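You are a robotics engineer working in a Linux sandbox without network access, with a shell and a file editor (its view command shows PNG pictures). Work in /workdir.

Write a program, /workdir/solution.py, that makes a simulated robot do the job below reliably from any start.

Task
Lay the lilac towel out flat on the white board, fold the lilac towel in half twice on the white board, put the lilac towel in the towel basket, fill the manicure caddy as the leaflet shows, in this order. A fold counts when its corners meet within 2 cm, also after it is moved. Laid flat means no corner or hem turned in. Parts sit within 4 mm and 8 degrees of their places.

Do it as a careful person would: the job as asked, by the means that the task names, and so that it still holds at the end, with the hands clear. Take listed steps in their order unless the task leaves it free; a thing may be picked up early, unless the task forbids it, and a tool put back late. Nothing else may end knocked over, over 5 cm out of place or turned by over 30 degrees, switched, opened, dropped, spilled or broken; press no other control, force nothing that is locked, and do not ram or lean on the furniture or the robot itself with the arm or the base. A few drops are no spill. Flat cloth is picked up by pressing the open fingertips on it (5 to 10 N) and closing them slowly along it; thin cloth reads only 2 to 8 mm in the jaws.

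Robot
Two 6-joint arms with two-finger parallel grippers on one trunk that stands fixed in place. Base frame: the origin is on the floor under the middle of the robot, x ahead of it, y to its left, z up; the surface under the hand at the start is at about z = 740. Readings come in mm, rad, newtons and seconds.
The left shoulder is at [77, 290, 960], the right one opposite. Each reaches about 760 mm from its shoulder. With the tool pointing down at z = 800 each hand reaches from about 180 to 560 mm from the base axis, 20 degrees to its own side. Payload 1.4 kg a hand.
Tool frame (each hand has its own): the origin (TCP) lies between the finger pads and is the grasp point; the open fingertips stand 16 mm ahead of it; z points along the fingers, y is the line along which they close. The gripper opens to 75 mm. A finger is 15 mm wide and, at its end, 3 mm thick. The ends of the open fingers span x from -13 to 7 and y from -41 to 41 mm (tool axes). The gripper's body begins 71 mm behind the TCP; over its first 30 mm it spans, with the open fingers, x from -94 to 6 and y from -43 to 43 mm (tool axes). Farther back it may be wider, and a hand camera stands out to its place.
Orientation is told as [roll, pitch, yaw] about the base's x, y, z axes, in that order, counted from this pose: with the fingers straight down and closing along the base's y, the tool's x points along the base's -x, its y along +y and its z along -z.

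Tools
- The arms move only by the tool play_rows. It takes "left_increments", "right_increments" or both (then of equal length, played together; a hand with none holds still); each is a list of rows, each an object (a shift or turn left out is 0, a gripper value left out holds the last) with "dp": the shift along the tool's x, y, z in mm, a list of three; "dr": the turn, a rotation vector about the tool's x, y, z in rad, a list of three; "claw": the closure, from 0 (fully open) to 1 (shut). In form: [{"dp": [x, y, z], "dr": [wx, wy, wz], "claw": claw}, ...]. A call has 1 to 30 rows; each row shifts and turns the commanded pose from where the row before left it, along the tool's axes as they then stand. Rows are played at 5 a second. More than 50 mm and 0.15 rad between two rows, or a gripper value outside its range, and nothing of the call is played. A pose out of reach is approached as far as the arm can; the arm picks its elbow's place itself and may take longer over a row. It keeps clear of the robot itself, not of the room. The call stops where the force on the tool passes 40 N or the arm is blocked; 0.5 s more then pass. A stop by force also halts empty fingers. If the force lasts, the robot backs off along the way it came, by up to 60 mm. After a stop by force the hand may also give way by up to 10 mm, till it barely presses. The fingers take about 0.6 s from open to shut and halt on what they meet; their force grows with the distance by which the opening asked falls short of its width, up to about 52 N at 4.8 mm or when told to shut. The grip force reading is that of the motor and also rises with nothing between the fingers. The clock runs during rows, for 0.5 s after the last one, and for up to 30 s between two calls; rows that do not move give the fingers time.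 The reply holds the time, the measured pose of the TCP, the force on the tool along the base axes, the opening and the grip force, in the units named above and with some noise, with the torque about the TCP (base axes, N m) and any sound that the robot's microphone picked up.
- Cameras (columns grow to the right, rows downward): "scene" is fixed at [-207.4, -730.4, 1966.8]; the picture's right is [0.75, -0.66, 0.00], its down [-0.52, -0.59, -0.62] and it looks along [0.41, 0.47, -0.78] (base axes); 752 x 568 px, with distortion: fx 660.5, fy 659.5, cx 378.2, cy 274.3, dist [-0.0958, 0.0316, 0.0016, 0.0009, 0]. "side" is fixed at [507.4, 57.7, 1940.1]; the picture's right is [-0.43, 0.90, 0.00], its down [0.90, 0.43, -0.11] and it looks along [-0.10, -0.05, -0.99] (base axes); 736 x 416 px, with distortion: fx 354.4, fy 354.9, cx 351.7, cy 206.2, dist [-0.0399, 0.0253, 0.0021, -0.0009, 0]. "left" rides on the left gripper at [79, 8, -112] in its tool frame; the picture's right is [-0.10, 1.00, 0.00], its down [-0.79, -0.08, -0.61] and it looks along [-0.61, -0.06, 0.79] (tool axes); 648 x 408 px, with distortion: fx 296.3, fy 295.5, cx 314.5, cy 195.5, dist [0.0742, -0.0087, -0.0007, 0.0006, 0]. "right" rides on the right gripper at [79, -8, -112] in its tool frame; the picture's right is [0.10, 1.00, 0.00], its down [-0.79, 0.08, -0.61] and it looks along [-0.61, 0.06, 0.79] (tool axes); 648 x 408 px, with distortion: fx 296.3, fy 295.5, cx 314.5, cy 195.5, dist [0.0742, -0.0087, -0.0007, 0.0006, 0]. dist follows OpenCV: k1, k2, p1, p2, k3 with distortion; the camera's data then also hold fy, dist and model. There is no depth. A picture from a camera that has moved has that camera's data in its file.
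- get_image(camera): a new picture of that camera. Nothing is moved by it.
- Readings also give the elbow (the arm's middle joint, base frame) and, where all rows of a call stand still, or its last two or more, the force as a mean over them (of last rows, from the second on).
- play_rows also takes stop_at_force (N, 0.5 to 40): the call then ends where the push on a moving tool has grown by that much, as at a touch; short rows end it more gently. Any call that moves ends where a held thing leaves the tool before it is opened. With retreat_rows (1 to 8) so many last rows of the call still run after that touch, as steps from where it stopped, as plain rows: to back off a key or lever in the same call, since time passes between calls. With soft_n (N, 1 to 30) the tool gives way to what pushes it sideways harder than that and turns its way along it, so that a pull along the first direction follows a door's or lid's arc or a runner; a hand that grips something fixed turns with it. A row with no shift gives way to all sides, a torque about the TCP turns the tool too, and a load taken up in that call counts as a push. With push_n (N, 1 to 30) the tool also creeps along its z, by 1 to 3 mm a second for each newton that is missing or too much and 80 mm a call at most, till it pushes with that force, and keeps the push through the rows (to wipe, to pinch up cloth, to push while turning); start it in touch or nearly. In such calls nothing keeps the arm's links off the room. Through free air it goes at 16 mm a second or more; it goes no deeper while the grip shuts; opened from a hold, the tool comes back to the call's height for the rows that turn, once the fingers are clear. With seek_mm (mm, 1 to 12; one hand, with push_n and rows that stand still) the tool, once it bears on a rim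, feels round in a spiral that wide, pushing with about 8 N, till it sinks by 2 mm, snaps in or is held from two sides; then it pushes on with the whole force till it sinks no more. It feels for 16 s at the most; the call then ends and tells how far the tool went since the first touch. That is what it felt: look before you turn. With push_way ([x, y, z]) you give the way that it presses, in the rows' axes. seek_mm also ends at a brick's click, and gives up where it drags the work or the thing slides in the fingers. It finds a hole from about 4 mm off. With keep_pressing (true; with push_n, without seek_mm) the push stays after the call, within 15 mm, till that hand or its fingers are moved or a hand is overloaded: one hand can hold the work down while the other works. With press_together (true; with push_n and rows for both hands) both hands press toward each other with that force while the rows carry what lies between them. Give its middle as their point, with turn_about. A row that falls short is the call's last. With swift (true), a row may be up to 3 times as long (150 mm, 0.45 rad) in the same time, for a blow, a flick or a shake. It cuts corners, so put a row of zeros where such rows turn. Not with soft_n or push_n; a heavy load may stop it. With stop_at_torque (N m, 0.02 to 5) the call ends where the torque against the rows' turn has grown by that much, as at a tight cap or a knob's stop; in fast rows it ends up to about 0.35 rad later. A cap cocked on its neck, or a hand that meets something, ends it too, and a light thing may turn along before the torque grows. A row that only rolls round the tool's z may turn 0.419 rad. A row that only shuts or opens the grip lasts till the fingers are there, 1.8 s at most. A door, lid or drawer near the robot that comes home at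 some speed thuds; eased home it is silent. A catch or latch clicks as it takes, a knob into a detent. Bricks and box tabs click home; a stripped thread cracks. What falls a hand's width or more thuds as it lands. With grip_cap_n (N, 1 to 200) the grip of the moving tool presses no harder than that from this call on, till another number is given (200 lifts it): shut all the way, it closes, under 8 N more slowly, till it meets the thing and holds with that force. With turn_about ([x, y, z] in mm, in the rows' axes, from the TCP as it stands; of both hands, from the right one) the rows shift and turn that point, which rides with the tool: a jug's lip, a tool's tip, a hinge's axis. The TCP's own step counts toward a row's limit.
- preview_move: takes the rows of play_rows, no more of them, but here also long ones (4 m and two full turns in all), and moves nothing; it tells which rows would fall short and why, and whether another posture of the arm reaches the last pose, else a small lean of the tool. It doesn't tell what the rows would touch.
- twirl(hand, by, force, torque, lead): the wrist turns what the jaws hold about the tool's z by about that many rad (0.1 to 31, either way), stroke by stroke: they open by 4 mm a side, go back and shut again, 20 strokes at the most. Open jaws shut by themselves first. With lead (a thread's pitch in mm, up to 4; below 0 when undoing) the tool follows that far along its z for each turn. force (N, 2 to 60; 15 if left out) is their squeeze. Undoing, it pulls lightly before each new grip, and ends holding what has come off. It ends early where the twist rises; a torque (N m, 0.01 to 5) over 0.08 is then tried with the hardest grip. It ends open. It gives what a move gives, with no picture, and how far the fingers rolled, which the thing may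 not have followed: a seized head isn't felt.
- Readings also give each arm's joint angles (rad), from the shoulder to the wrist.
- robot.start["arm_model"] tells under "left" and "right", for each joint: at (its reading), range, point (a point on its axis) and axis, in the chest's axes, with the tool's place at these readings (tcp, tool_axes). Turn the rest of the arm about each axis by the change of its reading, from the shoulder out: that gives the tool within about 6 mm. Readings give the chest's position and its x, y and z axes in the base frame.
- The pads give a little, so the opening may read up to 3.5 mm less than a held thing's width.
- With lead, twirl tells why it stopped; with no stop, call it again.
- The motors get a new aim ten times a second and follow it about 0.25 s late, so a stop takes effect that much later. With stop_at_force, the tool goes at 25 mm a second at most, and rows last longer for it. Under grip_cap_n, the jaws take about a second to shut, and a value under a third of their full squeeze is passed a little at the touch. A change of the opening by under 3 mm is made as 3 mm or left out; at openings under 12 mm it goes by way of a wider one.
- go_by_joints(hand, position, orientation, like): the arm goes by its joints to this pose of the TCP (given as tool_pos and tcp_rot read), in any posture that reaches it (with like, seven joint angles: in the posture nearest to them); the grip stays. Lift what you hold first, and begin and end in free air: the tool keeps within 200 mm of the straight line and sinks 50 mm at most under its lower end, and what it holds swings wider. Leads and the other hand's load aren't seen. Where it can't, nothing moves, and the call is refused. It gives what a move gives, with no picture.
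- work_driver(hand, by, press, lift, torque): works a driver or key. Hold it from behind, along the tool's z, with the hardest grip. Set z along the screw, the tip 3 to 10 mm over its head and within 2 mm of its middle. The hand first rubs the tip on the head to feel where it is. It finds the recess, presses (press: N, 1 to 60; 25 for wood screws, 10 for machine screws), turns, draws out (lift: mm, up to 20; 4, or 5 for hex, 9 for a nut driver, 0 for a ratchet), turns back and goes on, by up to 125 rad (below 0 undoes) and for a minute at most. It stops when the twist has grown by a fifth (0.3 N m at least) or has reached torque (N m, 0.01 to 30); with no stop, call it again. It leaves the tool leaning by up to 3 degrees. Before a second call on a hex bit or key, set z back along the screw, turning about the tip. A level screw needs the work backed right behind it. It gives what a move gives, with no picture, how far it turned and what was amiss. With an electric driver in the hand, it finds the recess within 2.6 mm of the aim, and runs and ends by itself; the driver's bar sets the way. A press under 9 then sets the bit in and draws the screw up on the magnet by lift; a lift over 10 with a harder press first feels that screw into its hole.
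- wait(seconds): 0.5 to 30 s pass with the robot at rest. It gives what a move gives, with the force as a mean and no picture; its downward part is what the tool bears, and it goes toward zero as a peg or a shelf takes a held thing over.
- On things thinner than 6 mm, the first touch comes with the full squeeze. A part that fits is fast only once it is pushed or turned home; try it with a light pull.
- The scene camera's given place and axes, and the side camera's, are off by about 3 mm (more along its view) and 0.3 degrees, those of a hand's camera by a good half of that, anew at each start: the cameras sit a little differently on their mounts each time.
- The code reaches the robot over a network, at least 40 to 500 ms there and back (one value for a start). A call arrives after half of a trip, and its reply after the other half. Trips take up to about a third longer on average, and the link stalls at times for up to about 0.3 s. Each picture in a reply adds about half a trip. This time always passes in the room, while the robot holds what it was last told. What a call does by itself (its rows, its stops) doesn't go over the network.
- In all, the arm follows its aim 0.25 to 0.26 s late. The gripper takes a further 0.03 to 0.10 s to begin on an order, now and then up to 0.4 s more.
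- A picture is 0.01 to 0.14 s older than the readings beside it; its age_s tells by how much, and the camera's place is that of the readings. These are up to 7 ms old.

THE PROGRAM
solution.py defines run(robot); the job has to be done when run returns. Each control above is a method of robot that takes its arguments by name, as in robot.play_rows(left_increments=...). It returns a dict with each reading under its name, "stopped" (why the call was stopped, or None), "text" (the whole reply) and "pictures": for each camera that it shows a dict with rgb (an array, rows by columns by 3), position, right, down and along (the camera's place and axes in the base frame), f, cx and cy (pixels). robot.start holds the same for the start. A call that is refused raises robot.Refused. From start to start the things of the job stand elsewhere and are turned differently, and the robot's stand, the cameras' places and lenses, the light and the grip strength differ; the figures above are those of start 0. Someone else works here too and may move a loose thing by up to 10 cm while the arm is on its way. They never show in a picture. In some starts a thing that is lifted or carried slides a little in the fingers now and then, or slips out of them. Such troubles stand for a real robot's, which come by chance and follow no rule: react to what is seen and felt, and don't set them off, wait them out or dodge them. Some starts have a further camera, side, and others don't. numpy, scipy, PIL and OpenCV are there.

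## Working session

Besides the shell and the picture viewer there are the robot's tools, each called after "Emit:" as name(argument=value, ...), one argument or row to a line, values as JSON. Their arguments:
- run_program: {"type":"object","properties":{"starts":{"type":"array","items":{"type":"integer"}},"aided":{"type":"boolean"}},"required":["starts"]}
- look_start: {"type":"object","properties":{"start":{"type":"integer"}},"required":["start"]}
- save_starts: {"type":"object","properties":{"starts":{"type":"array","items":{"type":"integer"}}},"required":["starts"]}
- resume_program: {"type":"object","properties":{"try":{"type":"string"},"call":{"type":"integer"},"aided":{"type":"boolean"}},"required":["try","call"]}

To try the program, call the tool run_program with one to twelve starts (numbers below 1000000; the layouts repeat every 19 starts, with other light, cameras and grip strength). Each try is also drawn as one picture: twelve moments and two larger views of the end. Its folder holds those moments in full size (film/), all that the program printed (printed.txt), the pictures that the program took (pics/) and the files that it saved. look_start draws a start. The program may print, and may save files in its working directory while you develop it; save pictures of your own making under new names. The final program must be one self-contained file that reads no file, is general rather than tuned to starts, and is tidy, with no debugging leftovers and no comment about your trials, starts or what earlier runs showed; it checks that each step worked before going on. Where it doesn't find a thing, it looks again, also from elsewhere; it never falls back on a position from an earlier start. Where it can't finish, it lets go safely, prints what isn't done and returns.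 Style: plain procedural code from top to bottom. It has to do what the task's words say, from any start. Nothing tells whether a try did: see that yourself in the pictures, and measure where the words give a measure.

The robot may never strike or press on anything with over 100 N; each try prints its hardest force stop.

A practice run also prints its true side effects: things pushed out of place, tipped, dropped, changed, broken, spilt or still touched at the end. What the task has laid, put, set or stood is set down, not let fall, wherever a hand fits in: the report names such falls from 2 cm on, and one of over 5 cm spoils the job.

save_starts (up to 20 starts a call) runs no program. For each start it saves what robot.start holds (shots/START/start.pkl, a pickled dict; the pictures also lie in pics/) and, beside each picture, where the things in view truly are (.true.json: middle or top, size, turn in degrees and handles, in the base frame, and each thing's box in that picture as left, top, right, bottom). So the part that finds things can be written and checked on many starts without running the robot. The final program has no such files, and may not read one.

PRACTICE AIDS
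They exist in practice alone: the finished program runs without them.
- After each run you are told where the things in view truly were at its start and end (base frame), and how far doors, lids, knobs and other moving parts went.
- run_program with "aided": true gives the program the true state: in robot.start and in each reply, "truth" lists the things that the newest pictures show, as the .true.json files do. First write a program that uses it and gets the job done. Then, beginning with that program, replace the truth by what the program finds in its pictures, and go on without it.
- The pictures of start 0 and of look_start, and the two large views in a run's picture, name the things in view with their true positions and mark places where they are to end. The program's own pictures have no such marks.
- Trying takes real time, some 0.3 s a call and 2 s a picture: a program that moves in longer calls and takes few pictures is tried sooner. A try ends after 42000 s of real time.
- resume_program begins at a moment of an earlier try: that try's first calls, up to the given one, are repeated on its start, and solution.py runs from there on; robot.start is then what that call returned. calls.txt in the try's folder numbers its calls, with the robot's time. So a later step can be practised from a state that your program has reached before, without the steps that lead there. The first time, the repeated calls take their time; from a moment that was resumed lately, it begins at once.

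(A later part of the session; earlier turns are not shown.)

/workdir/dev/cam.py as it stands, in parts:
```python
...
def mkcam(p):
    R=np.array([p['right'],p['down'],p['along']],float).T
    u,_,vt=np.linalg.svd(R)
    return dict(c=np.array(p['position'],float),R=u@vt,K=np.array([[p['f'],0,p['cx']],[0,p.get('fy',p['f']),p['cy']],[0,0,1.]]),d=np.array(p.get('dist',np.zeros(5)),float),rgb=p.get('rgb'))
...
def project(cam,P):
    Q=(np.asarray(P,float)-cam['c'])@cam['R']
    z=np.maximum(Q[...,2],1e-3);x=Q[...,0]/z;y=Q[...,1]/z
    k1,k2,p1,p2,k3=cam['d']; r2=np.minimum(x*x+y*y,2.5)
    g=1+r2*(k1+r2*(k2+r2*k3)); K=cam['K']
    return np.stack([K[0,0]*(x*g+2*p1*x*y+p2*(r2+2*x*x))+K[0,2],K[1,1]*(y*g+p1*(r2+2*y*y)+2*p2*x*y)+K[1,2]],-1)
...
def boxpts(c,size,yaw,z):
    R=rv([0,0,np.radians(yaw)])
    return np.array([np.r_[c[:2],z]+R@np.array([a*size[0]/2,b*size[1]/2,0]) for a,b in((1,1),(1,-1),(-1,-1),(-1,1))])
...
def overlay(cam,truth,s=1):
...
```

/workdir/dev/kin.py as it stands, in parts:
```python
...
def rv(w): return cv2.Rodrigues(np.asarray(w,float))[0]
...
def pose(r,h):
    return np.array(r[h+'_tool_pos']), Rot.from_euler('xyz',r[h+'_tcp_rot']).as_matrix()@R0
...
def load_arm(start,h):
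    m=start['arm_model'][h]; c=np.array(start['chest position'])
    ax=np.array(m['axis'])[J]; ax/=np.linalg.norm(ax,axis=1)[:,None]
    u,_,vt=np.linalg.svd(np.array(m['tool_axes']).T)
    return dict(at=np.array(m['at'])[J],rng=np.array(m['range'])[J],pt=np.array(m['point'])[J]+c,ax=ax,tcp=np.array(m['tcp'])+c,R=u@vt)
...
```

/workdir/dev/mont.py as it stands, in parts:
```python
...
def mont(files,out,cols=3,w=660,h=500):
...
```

View /workdir/v/m1.png

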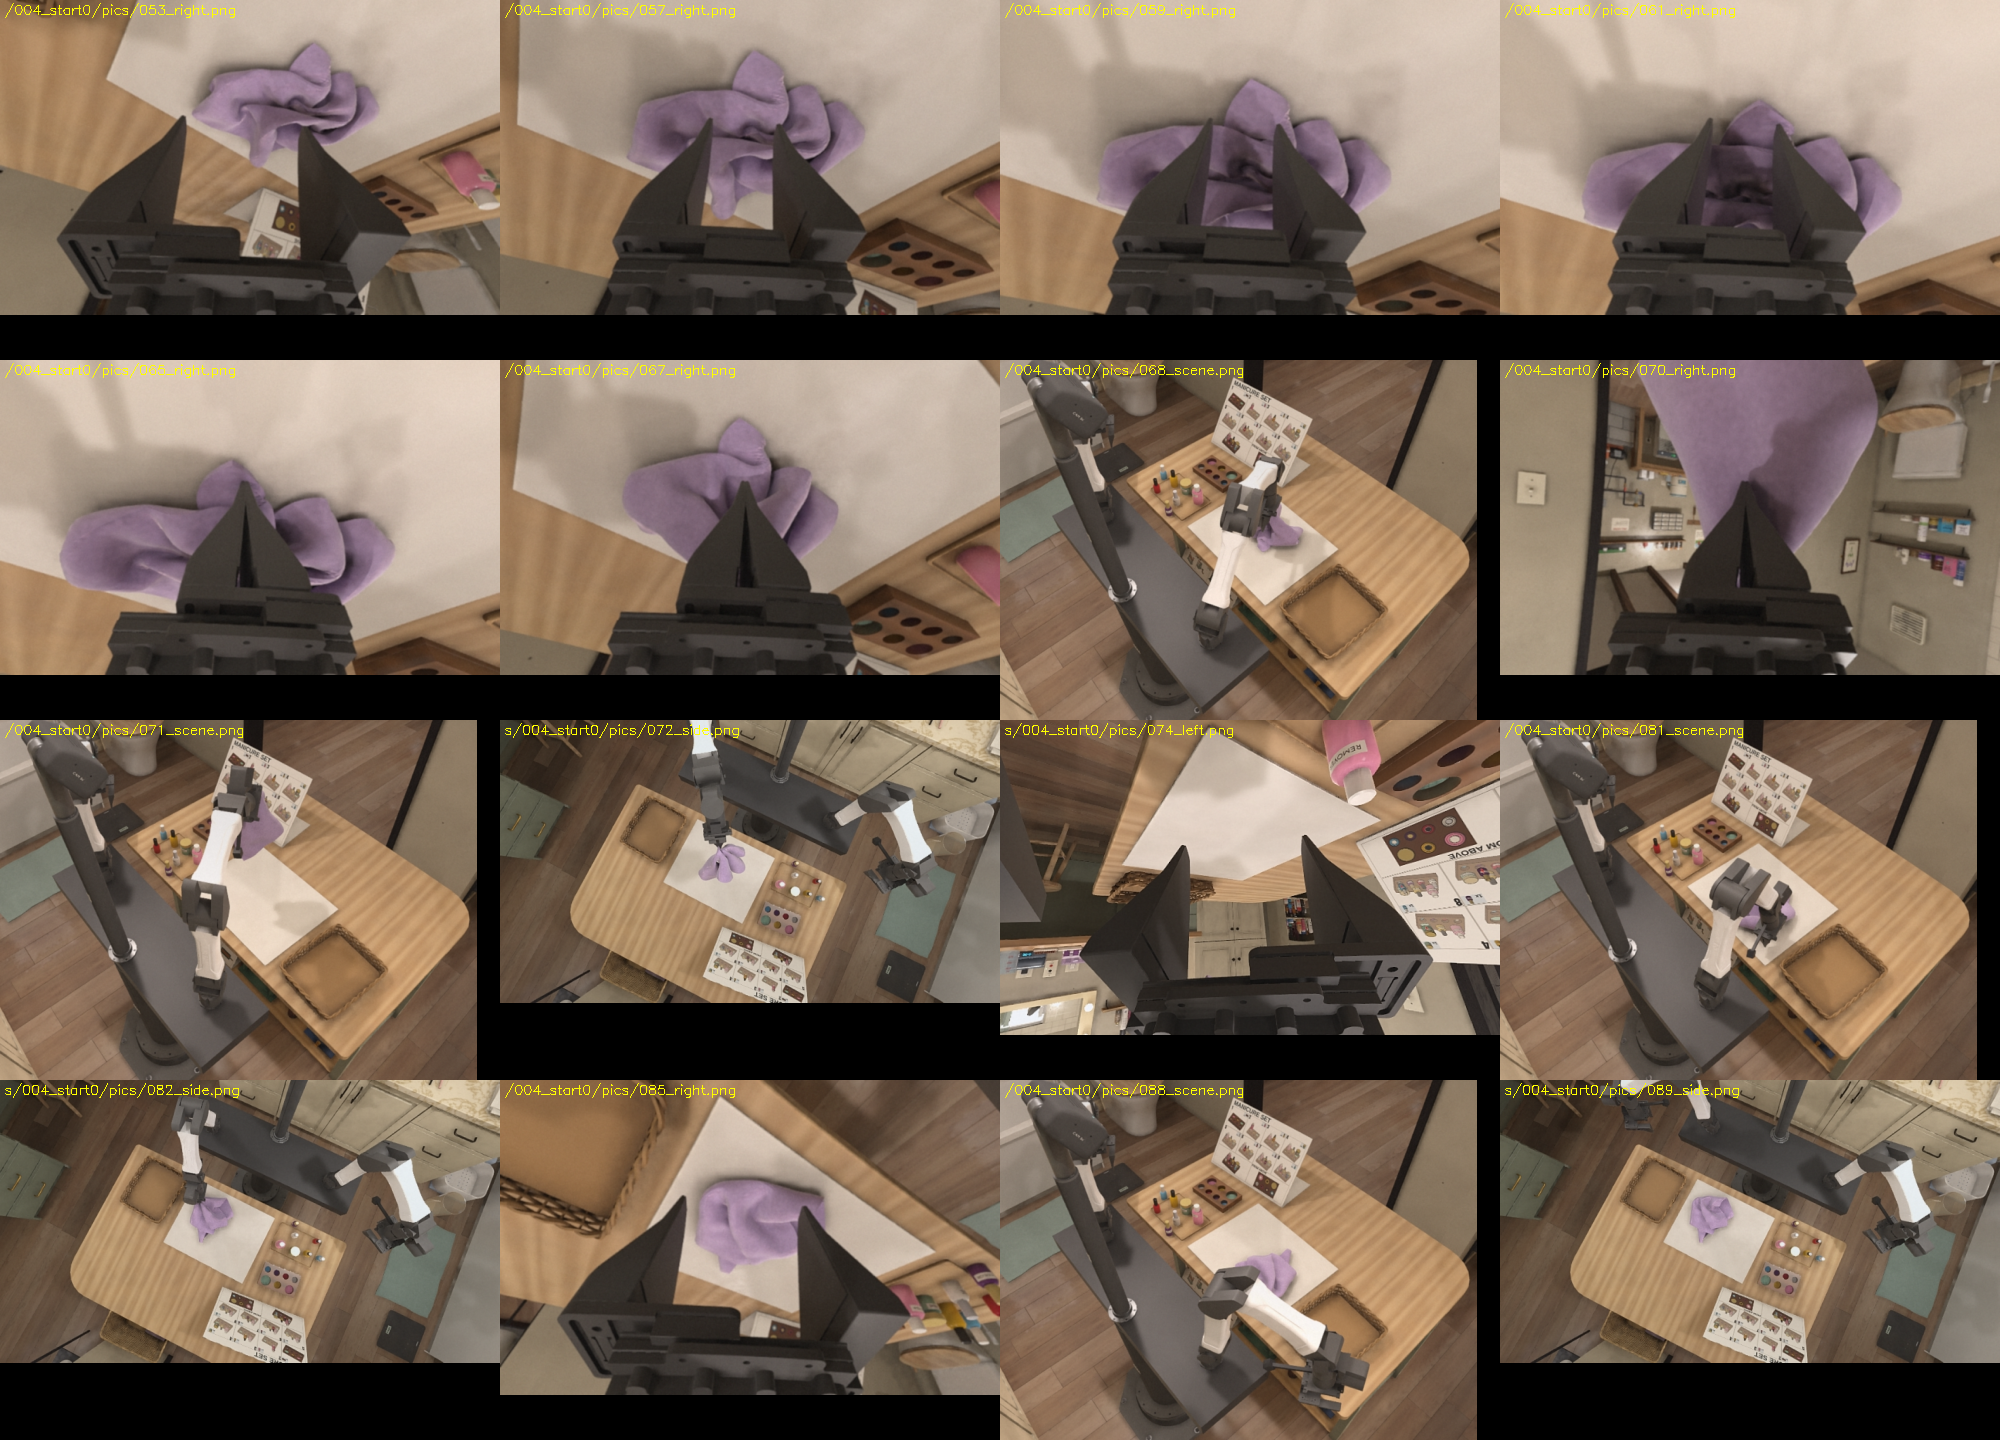

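View /workdir/v/m2.png

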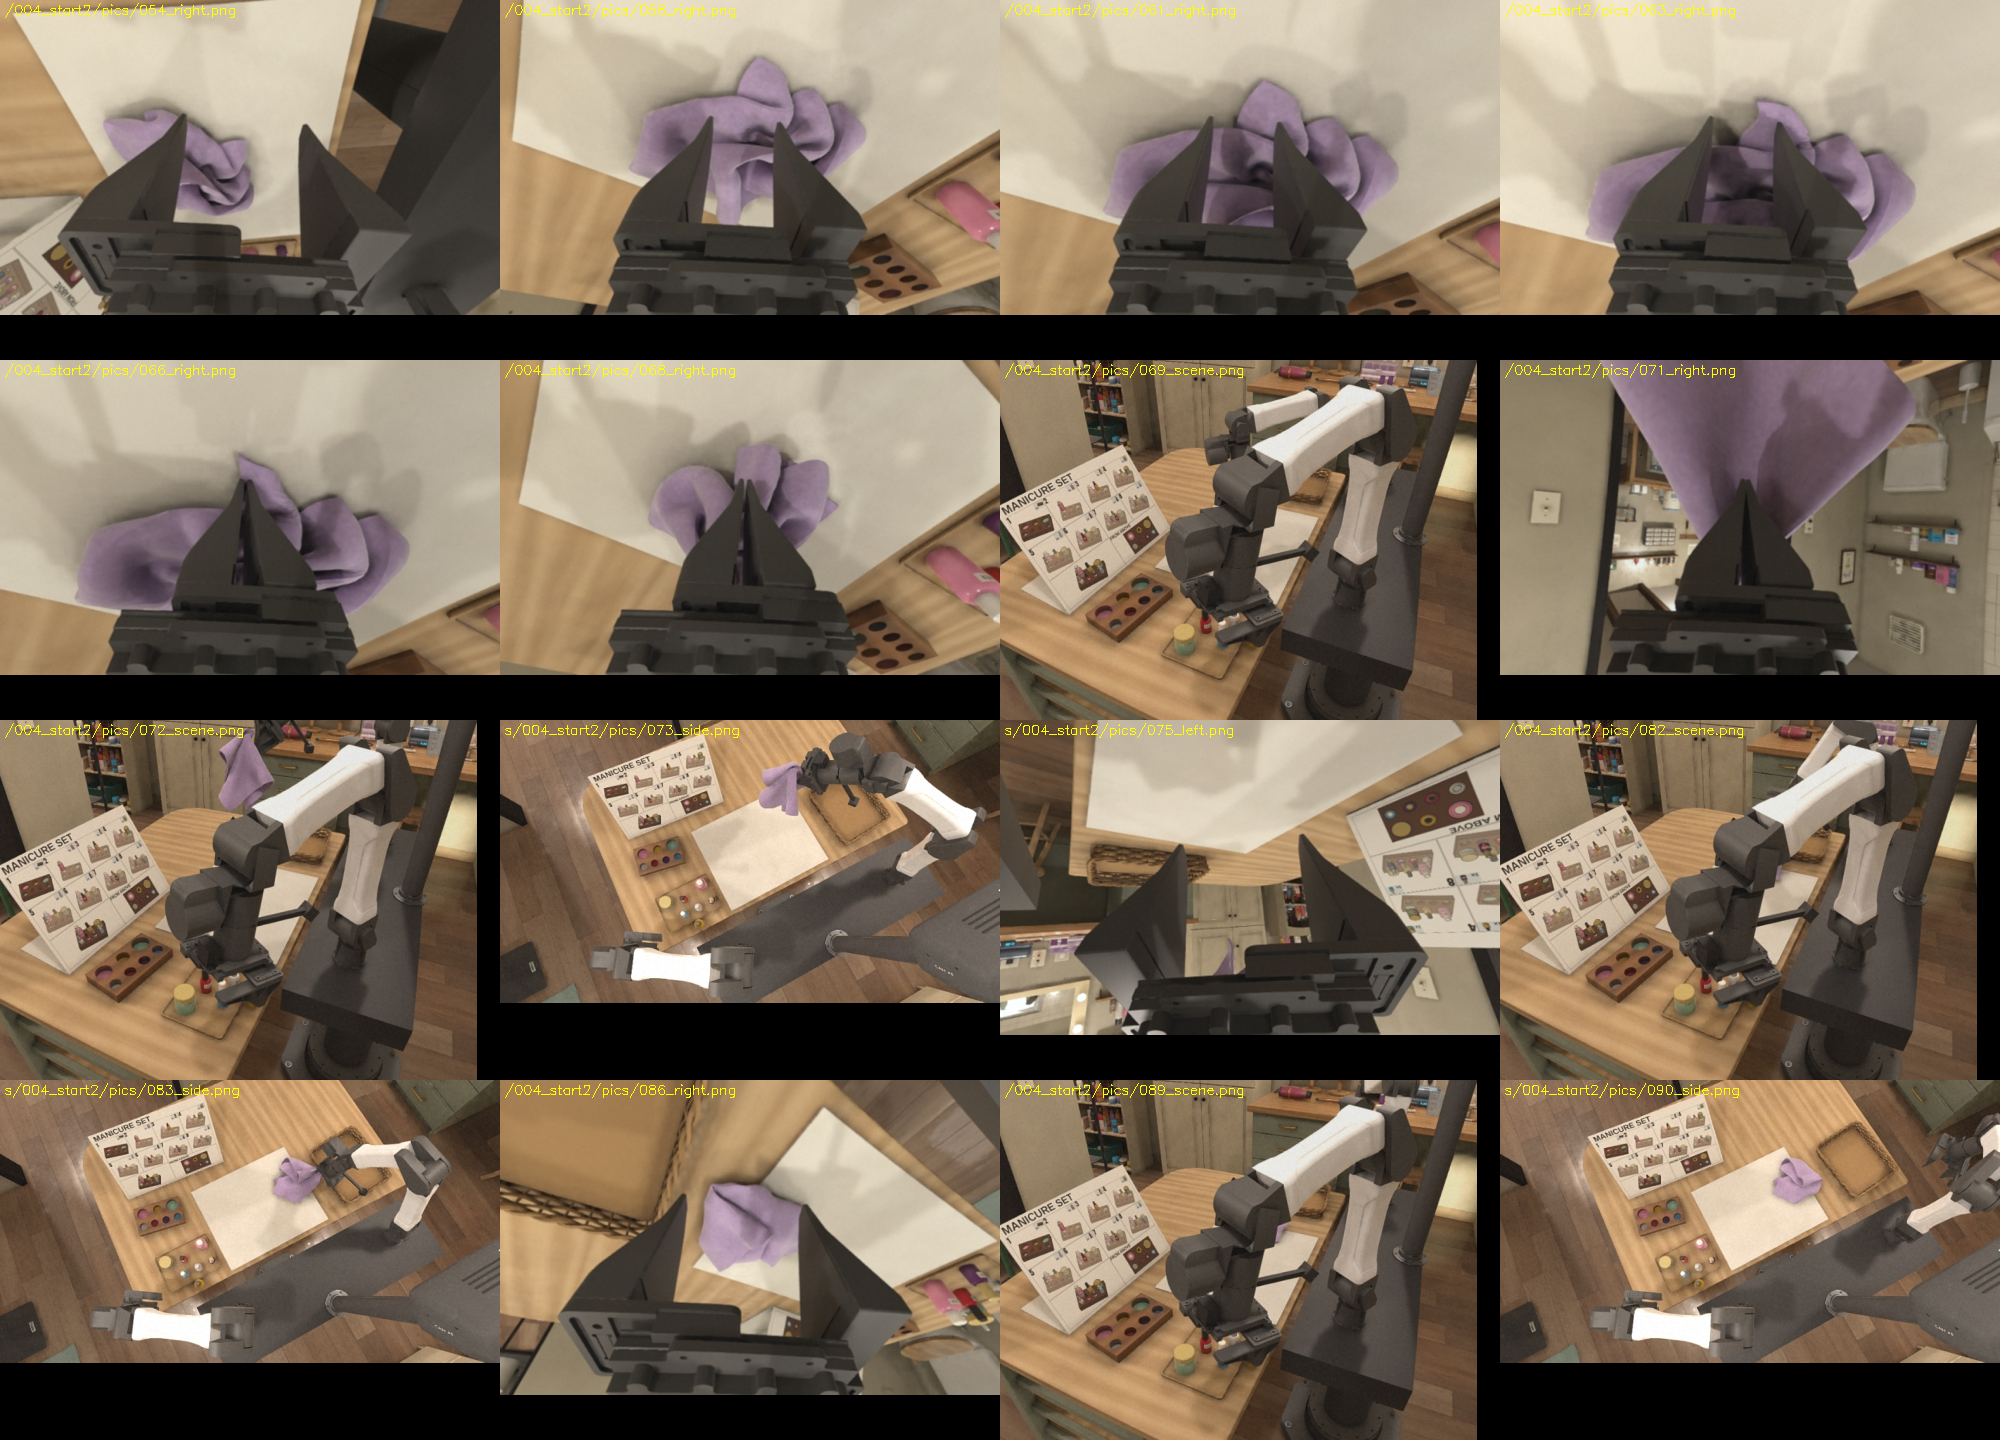

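```bash
cd /workdir; cat > dev/t3.py <<'E'
import sys; sys.path.insert(0,'/workdir/dev')
from cam import *; from mont import mont
from scipy.optimize import least_squares
def sample(img,uv):
    uv=uv.astype(np.float32); return cv2.remap(img,uv[...,0],uv[...,1],cv2.INTER_LINEAR,borderValue=np.nan if img.ndim==2 else (np.nan,)*3)
def moved(cam,x):
    return dict(cam,c=cam['c']+x[:3],R=rv(x[3:])@cam['R'])
def fitboard(cam,C,sig=(10,0.05)):
    rgb=cv2.GaussianBlur(cam['rgb'].astype(np.float32),(0,0),0.7)+4
    ch=np.log(rgb[...,0]/rgb[...,2]); br=rgb[...,2]
    P=[];N=[]
    for a,b in zip(C,np.roll(C,-1,0)):
        n=np.array([-(b-a)[1],(b-a)[0],0]); n/=np.linalg.norm(n)
        if n@(a-C.mean(0))<0: n=-n
        p=np.linspace(a,b,90)[1:-1].copy()
        if n@(cam['c']-a)>0: p[:,2]=740
        P.append(p);N.append(np.tile(np.cross(n,[0,0,1]),(len(p),1)))
    P=np.concatenate(P);T=np.concatenate(N); x=np.zeros(6)
    for w in (30,14,6,4):
        c=moved(cam,x); u=project(c,P); t=project(c,P+T)-u; t/=np.linalg.norm(t,axis=1)[:,None]+1e-9; n=np.c_[-t[:,1],t[:,0]]
        o=project(c,P+np.cross([0,0,1],T))-u; n*=np.sign((n*o).sum(1))[:,None]
        s=np.arange(-w-4,w+4.1,0.5); uv=u[:,None]+s[None,:,None]*n[:,None]
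        A=sample(ch,uv);Bv=sample(br,uv)
        k=6; g=A[:,2*k:]-A[:,:-2*k]; ok=(Bv[:,:-2*k]>90)&(A[:,:-2*k]<0.5)&(A[:,:-2*k]>-0.02)&(Bv[:,:-2*k]>1.15*Bv[:,2*k:])
        g=np.nan_to_num(np.where(ok,g,0)); i=g.argmax(1); good=(g.max(1)>0.25)&(((P-c['c'])@c['R'])[:,2]>30)
        off=np.zeros(len(P))
        for j in np.where(good)[0]:
            seg=A[j,i[j]:i[j]+2*k+1]; fr=np.clip((seg-seg[0])/(seg[-1]-seg[0]),0,1); off[j]=s[i[j]+2*k]-0.5*(fr.sum()-0.5)
        e=u+off[:,None]*n
        f=lambda x:np.r_[((project(moved(cam,x),P[good])-e[good])*n[good]).sum(1),x[:3]/sig[0],x[3:]/sig[1]]
        r=least_squares(f,x,loss='cauchy',f_scale=max(0.7,w/8),x_scale=[1,1,1,.003,.003,.003]); x=r.x
    cov=np.linalg.inv(r.jac.T@r.jac)
    return x,np.sqrt(np.diag(cov)),good.sum(),np.median(np.abs(r.fun[:-6])),(P[good],e[good],n[good])
if __name__=='__main__':
  np.set_printoptions(precision=1,suppress=True,linewidth=200)
  out={}
  for st in (0,2,5):
    L=pickle.load(open(f'runs/004_start{st}/log.pkl','rb')); ims=[]; out[st]=[]
    for i,l in enumerate(L):
        if l[0] in('pic left','pic right') and L[i-1][0] in('cal','above'):
            h=l[0][4:]; cam=mkcam(l[1]['pictures'][h]); tr=l[1]['truth']
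            b=[t for t in tr if t['name']=='white board' and 'centre' in t][0]
            x,sd,n,med,obs=fitboard(cam,boxpts(b['centre'],b['size'],b['yaw'],745))
            p,R=pose(l[3],h); dt=x[:3]+(rv(x[3:])-np.eye(3))@(p-cam['c'])
            print(st,h,'tcp',p,'q',np.array(l[3][h+'_joint angles'])[J],'dtcp',dt,'rot',np.degrees(x[3:]),'sd',sd[:3].max().round(1),n,round(med,2))
            out[st].append((h,cam,l[3],obs,x,sd)); ims.append(overlay(moved(cam,x),tr))
    if st==2: mont(ims[:20],'v/m1.png',4,486,306)
  pickle.dump(out,open('v/cal.pkl','wb'))
E
python3 dev/t3.py
```

```text
0 left tcp [482.6  32.7 906.3] q [0.6 1.1 0.5 1.5 1.8 1.2] dtcp [0.5 0.5 0.8] rot [-0.2 -0.4  0.4] sd 9.0 130 0.09
0 left tcp [388.2  -4.6 948.1] q [0.8 0.7 1.1 1.3 1.9 1.1] dtcp [-1.7 -1.1 -0. ] rot [-0.  -0.2  0.4] sd 4.8 170 0.06
0 left tcp [382.   13.2 898.3] q [0.7 0.8 1.  1.3 1.6 0.3] dtcp [-1.4 -0.2  0.8] rot [-0.  -0.3  0.4] sd 0.8 214 0.08
0 left tcp [308.9 -59.7 924.7] q [1.  0.5 1.4 0.9 1.7 0.4] dtcp [-2.9  0.8 -1.3] rot [ 0.1 -0.3  0.3] sd 1.2 229 0.11
0 left tcp [428.5  59.  881.9] q [0.6 0.6 1.4 0.9 1.9 1. ] dtcp [ 0.3 -1.  -0.2] rot [-0.1 -0.3  0.1] sd 9.6 119 0.06
0 left tcp [357.1 -45.3 950.6] q [0.9 0.6 1.1 1.1 1.6 0.1] dtcp [-0.7  2.1  0.1] rot [ 0.1 -0.3  0.6] sd 2.4 188 0.09
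0 left tcp [497.9 121.7 874.1] q [0.3 1.  0.7 1.4 1.5 1.1] dtcp [ 1.9 -0.9  0.8] rot [ 0.  -0.7  0.2] sd 9.2 99 0.06
0 left tcp [341.6   4.  929.4] q [ 0.8  0.5  1.4  1.2  1.3 -1.3] dtcp [ 1.   0.3 -1.1] rot [ 0.4 -0.2  0.5] sd 9.7 121 0.06
0 left tcp [397.2 110.9 915.9] q [ 0.6  0.5  1.5  1.1  1.5 -0.8] dtcp [-2.1  0.7  1.3] rot [-0.2 -0.2  0.2] sd 1.1 202 0.08
0 left tcp [396.7  53.6 887.4] q [0.6 0.5 1.5 0.9 1.8 0.9] dtcp [0.3 0.6 0.6] rot [-0.2 -0.3  0.5] sd 9.7 143 0.08
0 right tcp [ 323.  -185.5  862.8] q [0.3 0.4 1.8 1.  1.5 0.3] dtcp [ 1.4 -3.9 -2.1] rot [-0.9 -2.4  0.5] sd 5.0 167 0.08
0 right tcp [ 376.9 -165.4  871.2] q [ 0.5  0.6  1.5  1.2  1.7 -0.5] dtcp [2.9 0.9 1.6] rot [-1.  -2.5  0.4] sd 3.4 100 0.09
0 right tcp [359.6 -48.5 916.6] q [0.6 0.6 1.3 1.2 1.6 0.8] dtcp [-0.1  1.2 -1. ] rot [-1.  -2.3  0.3] sd 2.1 179 0.07
0 right tcp [ 492.9 -265.2  931. ] q [0.1 0.5 1.4 0.9 1.6 0.1] dtcp [2.3 0.4 2.7] rot [-1.2 -1.   0.2] sd 7.4 127 0.07
0 right tcp [375.6 -53.1 913.1] q [0.7 0.5 1.5 1.  1.6 0.2] dtcp [-1.2  1.4  1.1] rot [-1.  -2.3 -0.1] sd 2.6 173 0.06
0 right tcp [ 514.5 -145.5  954.2] q [ 0.3  0.7  0.9  1.2  1.5 -0.3] dtcp [ 2.3 -1.4  0.7] rot [-0.9 -1.4  0.4] sd 9.7 142 0.06
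0 right tcp [ 411.7 -135.7  904.1] q [ 0.5  0.7  1.2  1.3  1.6 -0.5] dtcp [2.1 1.1 1.1] rot [-1.1 -2.4  0.3] sd 1.8 143 0.07
0 right tcp [455.7 -83.9 891.3] q [ 0.5  0.7  1.2  1.   1.5 -0.3] dtcp [-0.1 -0.   1.3] rot [-1.5 -2.  -0. ] sd 1.2 171 0.07
0 right tcp [ 447.2 -254.5  901.5] q [0.  0.6 1.3 1.2 1.6 0.8] dtcp [2.8 2.1 1.8] rot [-1.4 -1.   0.5] sd 9.7 110 0.05
0 right tcp [ 457.6 -183.5  926.9] q [ 0.3  0.5  1.3  1.1  1.5 -0.3] dtcp [ 0.2 -1.5  2. ] rot [-1.5 -1.7 -0.1] sd 2.5 162 0.05
0 right tcp [ 453.3 -107.   851.9] q [ 0.5  0.9  1.   1.2  1.6 -0. ] dtcp [ 0.8 -0.4  0.9] rot [-1.2 -2.2  0.2] sd 1.3 126 0.07
0 right tcp [ 453.6 -105.4  790.6] q [ 0.5  1.   1.1  1.   1.6 -0. ] dtcp [ 3.4 -2.   0.2] rot [-1.  -2.   0.6] sd 9.6 66 0.06
2 left tcp [377.8  51.6 883.9] q [ 0.7  0.6  1.4  1.1  1.5 -1.2] dtcp [-1.3 -7.1  3.6] rot [-2.3 -2.1  1.9] sd 1.1 153 0.05
2 left tcp [401.3 163.5 921.7] q [0.3 0.5 1.5 1.2 1.5 1.1] dtcp [ 4.3 -3.3  0.6] rot [-1.2 -2.8  1.8] sd 9.5 141 0.05
2 left tcp [463.9 137.9 907. ] q [ 0.4  0.6  1.3  1.   1.4 -0.8] dtcp [-1.1 -1.4  6. ] rot [-1.7 -2.6  1.8] sd 1.6 168 0.04
2 left tcp [349.  147.2 942.2] q [0.5 0.2 1.8 1.1 1.9 1.3] dtcp [ 2.1 -3.1 -0.1] rot [-2.7 -3.   1.6] sd 9.8 139 0.05
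2 left tcp [286.8 195.  864.2] q [ 0.5  0.   2.3  0.8  1.5 -1. ] dtcp [-1.1 -6.3  4.7] rot [-2.1 -2.7  1.8] sd 2.4 169 0.07
2 left tcp [265.  216.9 869.1] q [ 0.4 -0.1  2.4  0.8  1.8  1.1] dtcp [-3.3 -6.6  5. ] rot [-2.3 -3.5  1.3] sd 7.7 102 0.05
2 left tcp [255.6  82.8 889. ] q [0.7 0.2 1.9 1.  1.5 1. ] dtcp [-2.6 -7.4  3.2] rot [-2.3 -2.6  1.9] sd 1.4 196 0.07
2 left tcp [281.7 194.  865.8] q [ 0.6  0.2  2.1  1.   1.7 -0.7] dtcp [ 2.5 -8.7  8.5] rot [-2.5 -0.9  1.7] sd 8.5 112 0.08
2 left tcp [452.2 101.3 921.8] q [ 0.5  0.7  1.2  1.2  1.4 -0.8] dtcp [-1.7 -5.   5. ] rot [-1.9 -2.5  1.5] sd 1.3 166 0.07
2 left tcp [368.9  62.8 927.8] q [ 0.8  0.7  1.1  1.4  1.7 -0.9] dtcp [-3.2 -9.6 -0.3] rot [-2.8 -2.4  1.9] sd 1.8 144 0.05
2 right tcp [341.9  36.8 891.9] q [ 0.8  0.6  1.4  1.   1.2 -1.1] dtcp [-0.9 -1.9 -9.6] rot [-0.6  2.2 -0.1] sd 10.3 131 0.1
2 right tcp [432.  -95.5 939.9] q [ 0.5  0.7  1.1  1.3  1.5 -0.6] dtcp [ 2.  -4.7 -0.3] rot [0.6 2.5 0.2] sd 1.2 201 0.07
2 right tcp [290.7  44.3 945.1] q [ 1.1  0.7  1.   1.5  1.7 -1. ] dtcp [ 5.5 -5.6 -4.4] rot [-1.6  2.3 -0.4] sd 20.1 117 0.05
2 right tcp [424.5  18.4 948.9] q [ 0.7  0.7  1.   1.2  1.4 -0.6] dtcp [ 2.7 -7.7 -2.7] rot [-0.4  2.5  0.7] sd 1.9 166 0.08
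2 right tcp [326.5 -40.1 861.5] q [ 0.8  0.5  1.6  0.9  1.5 -0.2] dtcp [  1.7 -10.6  -2.7] rot [-0.2  2.2 -0.2] sd 3.4 123 0.06
2 right tcp [408.5 -75.  866.1] q [0.5 0.6 1.5 1.  1.7 0.9] dtcp [-2.6 -7.5 -1.2] rot [1.  1.8 0.6] sd 10.9 111 0.06
2 right tcp [282.4 101.1 899.3] q [1.  0.9 0.9 1.3 1.6 0.6] dtcp [  5.6 -11.8  -3.3] rot [-1.3  2.1 -0.3] sd 1.8 161 0.06
2 right tcp [283.  -94.1 875.9] q [0.7 0.5 1.6 1.2 1.5 0.2] dtcp [ 4.  -4.1  4.5] rot [-0.3  2.  -0.6] sd 9.1 191 0.07
2 right tcp [305.   36.3 928.3] q [0.8 0.7 1.1 1.4 1.5 1.1] dtcp [ 4.5 -9.1  0.4] rot [-0.3  2.1 -0.4] sd 1.4 180 0.06
2 right tcp [ 374.  -106.9  927. ] q [ 0.6  0.5  1.4  1.3  1.6 -0.8] dtcp [-2.9 -3.8 -1.8] rot [ 0.1  1.6 -0.3] sd 2.9 176 0.12
2 right tcp [384.2  13.2 854.5] q [0.7 1.  0.9 1.2 1.6 0.2] dtcp [  5.  -10.3   0.2] rot [-0.1  2.3 -0.4] sd 1.6 117 0.05
2 right tcp [385.5  15.9 793.8] q [0.8 1.  1.  1.1 1.6 0.2] dtcp [-0.4 -4.2 -0.2] rot [-1.1  1.7 -1.7] sd 10.5 66 0.06
5 left tcp [347.7  68.9 922.2] q [0.5 0.6 1.4 1.3 1.5 0.9] dtcp [ 5.4  5.4 -3.1] rot [ 2.2  0.2 -0.3] sd 2.0 161 0.05
5 left tcp [425.1  78.6 939. ] q [ 0.6  0.7  1.1  1.3  1.5 -1. ] dtcp [ 1.7  2.2 -2.8] rot [ 2.9  0.2 -0.1] sd 1.8 177 0.05
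5 left tcp [514.2  64.5 893.9] q [ 0.5  1.   0.6  1.3  1.3 -1. ] dtcp [ 0.   2.  -3.4] rot [ 2.8  0.5 -0.1] sd 1.6 158 0.06
5 left tcp [376.7 138.5 931.5] q [0.4 0.6 1.2 1.4 1.5 0.2] dtcp [ 4.   0.9 -1.2] rot [ 2.2  0.7 -0.6] sd 1.5 175 0.06
5 left tcp [387.4  85.9 895.4] q [ 0.6  0.7  1.2  1.2  1.6 -0.1] dtcp [ 4.7  4.1 -1.3] rot [ 2.5  0.5 -0.1] sd 0.7 181 0.06
5 left tcp [355.2  57.7 878.1] q [0.7 0.5 1.6 1.  1.7 0.8] dtcp [ 4.8  6.5 -3.3] rot [ 2.5  0.5 -0. ] sd 1.5 133 0.06
5 left tcp [471.4  59.8 927.8] q [ 0.5  0.9  0.7  1.4  1.5 -0.5] dtcp [ 2.2  2.6 -2.4] rot [ 2.7  0.5 -0.1] sd 1.1 188 0.06
5 left tcp [382.2 -60.5 874.1] q [0.8 1.1 0.7 1.4 1.6 1.1] dtcp [ 6.7  8.1 -4.3] rot [ 2.6  0.  -0.1] sd 3.2 165 0.05
5 left tcp [443.3  67.1 910.2] q [0.5 0.7 1.1 1.2 1.6 0.3] dtcp [ 3.4  3.2 -3.6] rot [ 2.5  0.8 -0.1] sd 1.6 148 0.05
5 left tcp [504.6 131.4 934. ] q [ 0.4  0.8  0.9  1.3  1.3 -1.1] dtcp [-0.   0.1 -2.6] rot [ 2.6  0.7 -0.1] sd 2.0 174 0.06
5 right tcp [ 543.3 -215.6  924.8] q [ 0.1  0.9  0.8  1.3  1.2 -1.2] dtcp [-0.6 -0.8 -1.8] rot [-1.3  2.  -1.2] sd 1.4 216 0.09
5 right tcp [381.7  33.5 925. ] q [0.8 0.8 0.9 1.3 1.7 0.7] dtcp [ 3.7 -5.1 -3. ] rot [-1.9  0.  -1.1] sd 1.3 173 0.06
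5 right tcp [ 426.8 -100.6  938.8] q [0.5 0.8 0.8 1.5 1.6 0.1] dtcp [ 3.4 -1.7 -1. ] rot [-1.8  0.3 -0.9] sd 1.1 211 0.07
5 right tcp [ 375.9 -207.6  876.5] q [0.2 0.3 1.8 0.9 1.6 0.7] dtcp [-1.8 -2.6 -1.3] rot [-1.   0.5 -0.7] sd 9.9 114 0.06
5 right tcp [ 406.7 -199.4  933.4] q [ 0.3  0.4  1.5  1.1  1.5 -0.8] dtcp [ 1.7 -4.  -0.3] rot [-1.5  1.3 -1.3] sd 1.7 229 0.09
5 right tcp [347.4   4.  879.8] q [ 0.8  0.6  1.5  1.   1.3 -1.1] dtcp [ 0.3 -4.6 -5.2] rot [-3.   0.4 -1.1] sd 10.1 99 0.06
5 right tcp [369.9 -99.  909. ] q [ 0.7  0.7  1.2  1.4  1.7 -0.5] dtcp [ 2.6 -2.9 -0. ] rot [-1.9 -0.3 -0.7] sd 2.2 86 0.07
5 right tcp [ 420.2 -127.9  871.4] q [0.4 0.6 1.5 1.  1.7 0.7] dtcp [-1.6 -3.2 -1.5] rot [-1.3  0.3 -0.6] sd 9.9 125 0.06
5 right tcp [382.   29.3 872.1] q [0.8 0.8 1.2 1.1 1.7 1. ] dtcp [ 5.7 -6.  -3.5] rot [-1.9 -0.1 -1.1] sd 1.6 157 0.08
5 right tcp [402.6 -54.3 883.1] q [0.6 0.6 1.3 1.  1.7 0.6] dtcp [ 3.5 -4.5 -2.8] rot [-1.8  0.3 -1. ] sd 2.3 146 0.08
5 right tcp [484. -51. 853.] q [0.5 1.3 0.3 1.5 1.6 0. ] dtcp [ -4.6  -8.3 -10.6] rot [-2.7  1.9 -1.3] sd 1.3 124 0.06
5 right tcp [472.9 -55.9 779.9] q [0.5 1.3 0.6 1.3 1.6 0. ] dtcp [ 1.1 -6.3 -2.1] rot [-2.   0.5 -1.1] sd 9.9 57 0.06
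```

```bash
cd /workdir; cat > dev/t4.py <<'E'
import sys; sys.path.insert(0,'/workdir/dev')
from t3 import *
np.set_printoptions(precision=2,suppress=True,linewidth=200)
D=pickle.load(open('v/cal.pkl','rb'))
def gtorque(a,q):
    p,R,P,A=fk(a,q)
    ms=[(1.2,(P[1]+P[2])/2,1),(1.0,(P[2]+P[3])/2,2),(0.45,(P[3]+P[4])/2,3),(0.4,P[5],4),(0.7,p-R[:,2]*110-R[:,0]*44,5)]
    return np.array([sum(A[j]@np.cross(c-P[j],[0,0,-9.81*m])/1000 for m,c,k in ms if k>=j) for j in range(6)])
for st in D:
  s=pickle.load(open(f'shots/{st}/start.pkl','rb'))
  for h in ('left','right'):
    a=load_arm(s,h); V=[d for d in D[st] if d[0]==h]
    Q=[np.array(d[2][h+'_joint angles'])[J] for d in V]; FK=[fk(a,q) for q in Q]; TQ=[gtorque(a,q) for q in Q]
    def corr(x,i):
        p,R,P,A=FK[i]; cam=V[i][1]
        dq=x[:6]+x[15:21]*TQ[i]
        p2,R2,_,_=fk(a,Q[i]+dq); dR=R2@R.T
        c=p2+dR@(cam['c']-p)+R2@x[6:9]; Rc=R2@rv(x[9:12])@R2.T@dR@cam['R']
        Rb=rv([0,0,x[14]]); c=Rb@(c-[450,0,0])+[450+x[12],x[13],x[21]]
        return dict(cam,c=c,R=Rb@Rc),p2-p
    for name,sg in (('off',np.r_[[0.04]*6,[1.7]*3,[0.003]*3,.5,.5,.006,[1e-6]*6,0.5]),('off+base',np.r_[[0.04]*6,[1.7]*3,[0.003]*3,20,20,.02,[1e-6]*6,20]),('flex',np.r_[[0.04]*6,[1.7]*3,[0.003]*3,.5,.5,.006,[0.005]*6,0.5])):
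        def f(x):
            return np.concatenate([((project(corr(x,i)[0],d[3][0][::3])-d[3][1][::3])*d[3][2][::3]).sum(1) for i,d in enumerate(V)]+[3*x/sg])
        r=least_squares(f,np.zeros(22),loss='soft_l1',x_scale=sg); x=r.x
        k=0;rs=[]
        for d in V: n=len(d[3][0][::3]); rs.append(np.sqrt(np.mean(np.minimum(r.fun[k:k+n]**2,100)))); k+=n
        print(st,h,name,'dq',np.degrees(x[:6]),'cam',x[6:9],np.degrees(x[9:12]),'b',x[12:14],x[21].round(1),np.degrees(x[14]).round(2),'flex',np.degrees(x[16:20]),'\n      rms px',np.array(rs))
E
python3 dev/t4.py
```

```text
0 left off dq [-0.14 -0.18  0.82 -0.56 -0.05  0.12] cam [ 1.83 -1.48 -3.74] [-0.01 -0.11  0.01] b [ 2.74 -0.19] -0.0 -0.0 flex [-0.  0.  0.  0.] 
      rms px [1.23 0.86 0.8  1.18 1.2  1.39 0.78 1.4  2.21 1.52]
0 left off+base dq [ 0.02 -1.07  0.79  0.28  0.02  0.22] cam [ 0.87 -0.33 -5.71] [ 0.03 -0.08  0.01] b [ 4.43 -1.7 ] -8.7 -0.03 flex [0. 0. 0. 0.] 
      rms px [1.14 0.85 0.97 1.03 1.09 1.45 0.65 1.35 1.66 1.74]
0 left flex dq [-0.05  0.29 -3.13 -0.2   0.15  0.06] cam [ 2.07 -0.73 -1.92] [ 0.04 -0.16  0.01] b [ 0.49 -0.34] 0.0 0.17 flex [-0.02  0.62 -0.03  0.09] 
      rms px [1.12 0.9  0.75 0.62 1.21 1.52 0.99 1.76 1.8  1.55]
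0 right off dq [ 0.59  0.79  0.29 -1.91  1.74  0.55] cam [ 5.43  0.68 -8.54] [ 0.29 -0.36 -0.01] b [0.19 0.07] -0.1 0.36 flex [0. 0. 0. 0.] 
      rms px [1.33 1.06 1.71 1.09 0.3  0.97 0.72 0.91 0.99 0.83 1.83 1.  ]
0 right off+base dq [ 0.73  0.47  0.37 -1.69  1.74  0.52] cam [ 5.61  0.68 -8.73] [ 0.27 -0.42 -0.01] b [ 1.8  -0.78] -2.5 0.2 flex [0. 0. 0. 0.] 
      rms px [1.32 1.08 1.55 1.13 0.4  0.96 0.76 0.9  0.89 0.79 1.77 1.1 ]
0 right flex dq [ 0.74 -2.06  0.77 -2.34  1.78  0.73] cam [ 1.77  0.64 -3.06] [ 0.37  0.01 -0.01] b [0.63 0.12] -0.1 0.34 flex [0.11 0.22 0.13 0.14] 
      rms px [0.47 0.96 1.02 1.01 0.43 0.69 0.58 1.01 1.54 1.17 2.28 0.72]
2 left off dq [ 0.03 -0.12  0.23 -3.03 -0.35  1.23] cam [ 3.1   0.53 -4.06] [-0.01 -0.4  -0.01] b [-7.33  0.11] 0.1 0.59 flex [ 0. -0. -0.  0.] 
      rms px [0.84 0.56 0.36 1.09 1.56 1.23 0.91 2.12 0.93 0.59]
2 left off+base dq [-0.3   0.01  0.14 -3.11 -0.37  1.27] cam [ 2.91  0.47 -3.55] [-0.03 -0.36 -0.01] b [-9.86 -1.7 ] 0.9 0.24 flex [ 0.  0. -0.  0.] 
      rms px [0.87 0.54 0.33 1.04 1.38 1.2  0.94 2.18 1.02 0.56]
2 left flex dq [ 0.37 -3.68  3.44 -3.9  -0.47  1.01] cam [-0.17  1.54 -3.31] [ 0.05 -0.02 -0.02] b [-0.16  0.05] -0.0 1.09 flex [ 0.17 -0.11  0.06  0.49] 
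      rms px [0.67 0.81 0.45 0.94 0.7  0.7  0.74 1.84 1.06 0.76]
2 right off dq [-0.54  1.34 -0.32  2.04 -1.56 -0.44] cam [ 1.86 -1.24 -6.81] [-0.19 -0.4   0.01] b [12.55  0.19] -0.1 0.0 flex [ 0.  0.  0. -0.] 
      rms px [1.65 1.63 0.44 1.17 1.8  1.28 2.02 0.85 1.06 1.58 3.14 1.34]
2 right off+base dq [-0.53  0.89 -0.05  2.22 -1.69 -0.48] cam [ 2.04 -0.82 -8.15] [-0.09 -0.4   0.01] b [14.11  0.53] -3.5 -0.02 flex [ 0.  0.  0. -0.] 
      rms px [1.54 1.54 0.35 1.11 1.58 1.46 1.93 0.87 1.27 1.63 2.94 1.65]
2 right flex dq [-0.68  1.01  0.19  2.19 -1.64 -0.52] cam [ 1.92 -0.62 -4.36] [-0.09 -0.4   0.01] b [12.28  0.15] -0.1 0.04 flex [ 0.01 -0.11  0.52  0.13] 
      rms px [1.8  1.73 0.34 1.08 1.48 1.53 1.8  0.71 0.98 1.98 2.72 1.22]
5 left off dq [-0.2   1.34 -1.33  2.14  1.46 -0.48] cam [-0.71 -1.48 -0.88] [-0.03 -0.15  0.01] b [ 6.48 -0.32] 0.0 0.08 flex [-0.  0.  0.  0.] 
      rms px [1.5  1.1  0.49 2.28 0.59 1.03 0.83 0.95 2.01 0.46]
5 left off+base dq [-0.14  1.39 -1.01  2.12  1.5  -0.31] cam [ 0.9  -1.2  -0.53] [ 0.01 -0.3   0.01] b [ 9.31 -2.23] 2.1 -0.01 flex [0. 0. 0. 0.] 
      rms px [1.77 1.02 0.6  2.01 0.61 0.77 0.94 1.03 1.56 0.64]
5 left flex dq [-0.34  1.97 -2.16  2.26  1.45 -0.64] cam [-0.92 -1.33 -0.73] [-0.01 -0.15  0.01] b [ 4.68 -0.33] 0.0 0.1 flex [-0.04  0.08  0.05  0.15] 
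      rms px [1.46 1.12 0.5  2.34 0.59 0.82 0.79 0.9  2.3  0.44]
5 right off dq [-0.15  2.   -0.89  1.33  1.19  1.58] cam [ 3.03  3.84 -7.74] [ 0.13 -0.73 -0.01] b [7.34 0.12] -0.1 0.6 flex [-0.  0.  0. -0.] 
      rms px [0.82 0.92 1.09 0.94 0.93 1.14 1.63 0.87 1.13 0.95 8.71 1.75]
5 right off+base dq [ 0.2   1.77 -1.11  1.75  1.13  1.53] cam [ 2.4   4.45 -9.78] [ 0.19 -0.67 -0.01] b [ 9.97 -2.69] -4.8 0.23 flex [ 0.  0.  0. -0.] 
      rms px [0.84 0.93 1.12 0.72 0.87 1.26 1.23 0.77 1.12 1.   8.68 1.21]
5 right flex dq [-0.68  2.77 -2.05  2.09  1.    1.17] cam [ 2.41  6.45 -3.35] [ 0.33 -0.61 -0.01] b [3.97 0.11] 0.1 0.71 flex [-0.04 -0.08  1.17 -0.08] 
      rms px [1.14 0.95 1.08 0.96 0.93 1.51 0.58 0.68 1.21 1.2  8.52 1.5 ]
```

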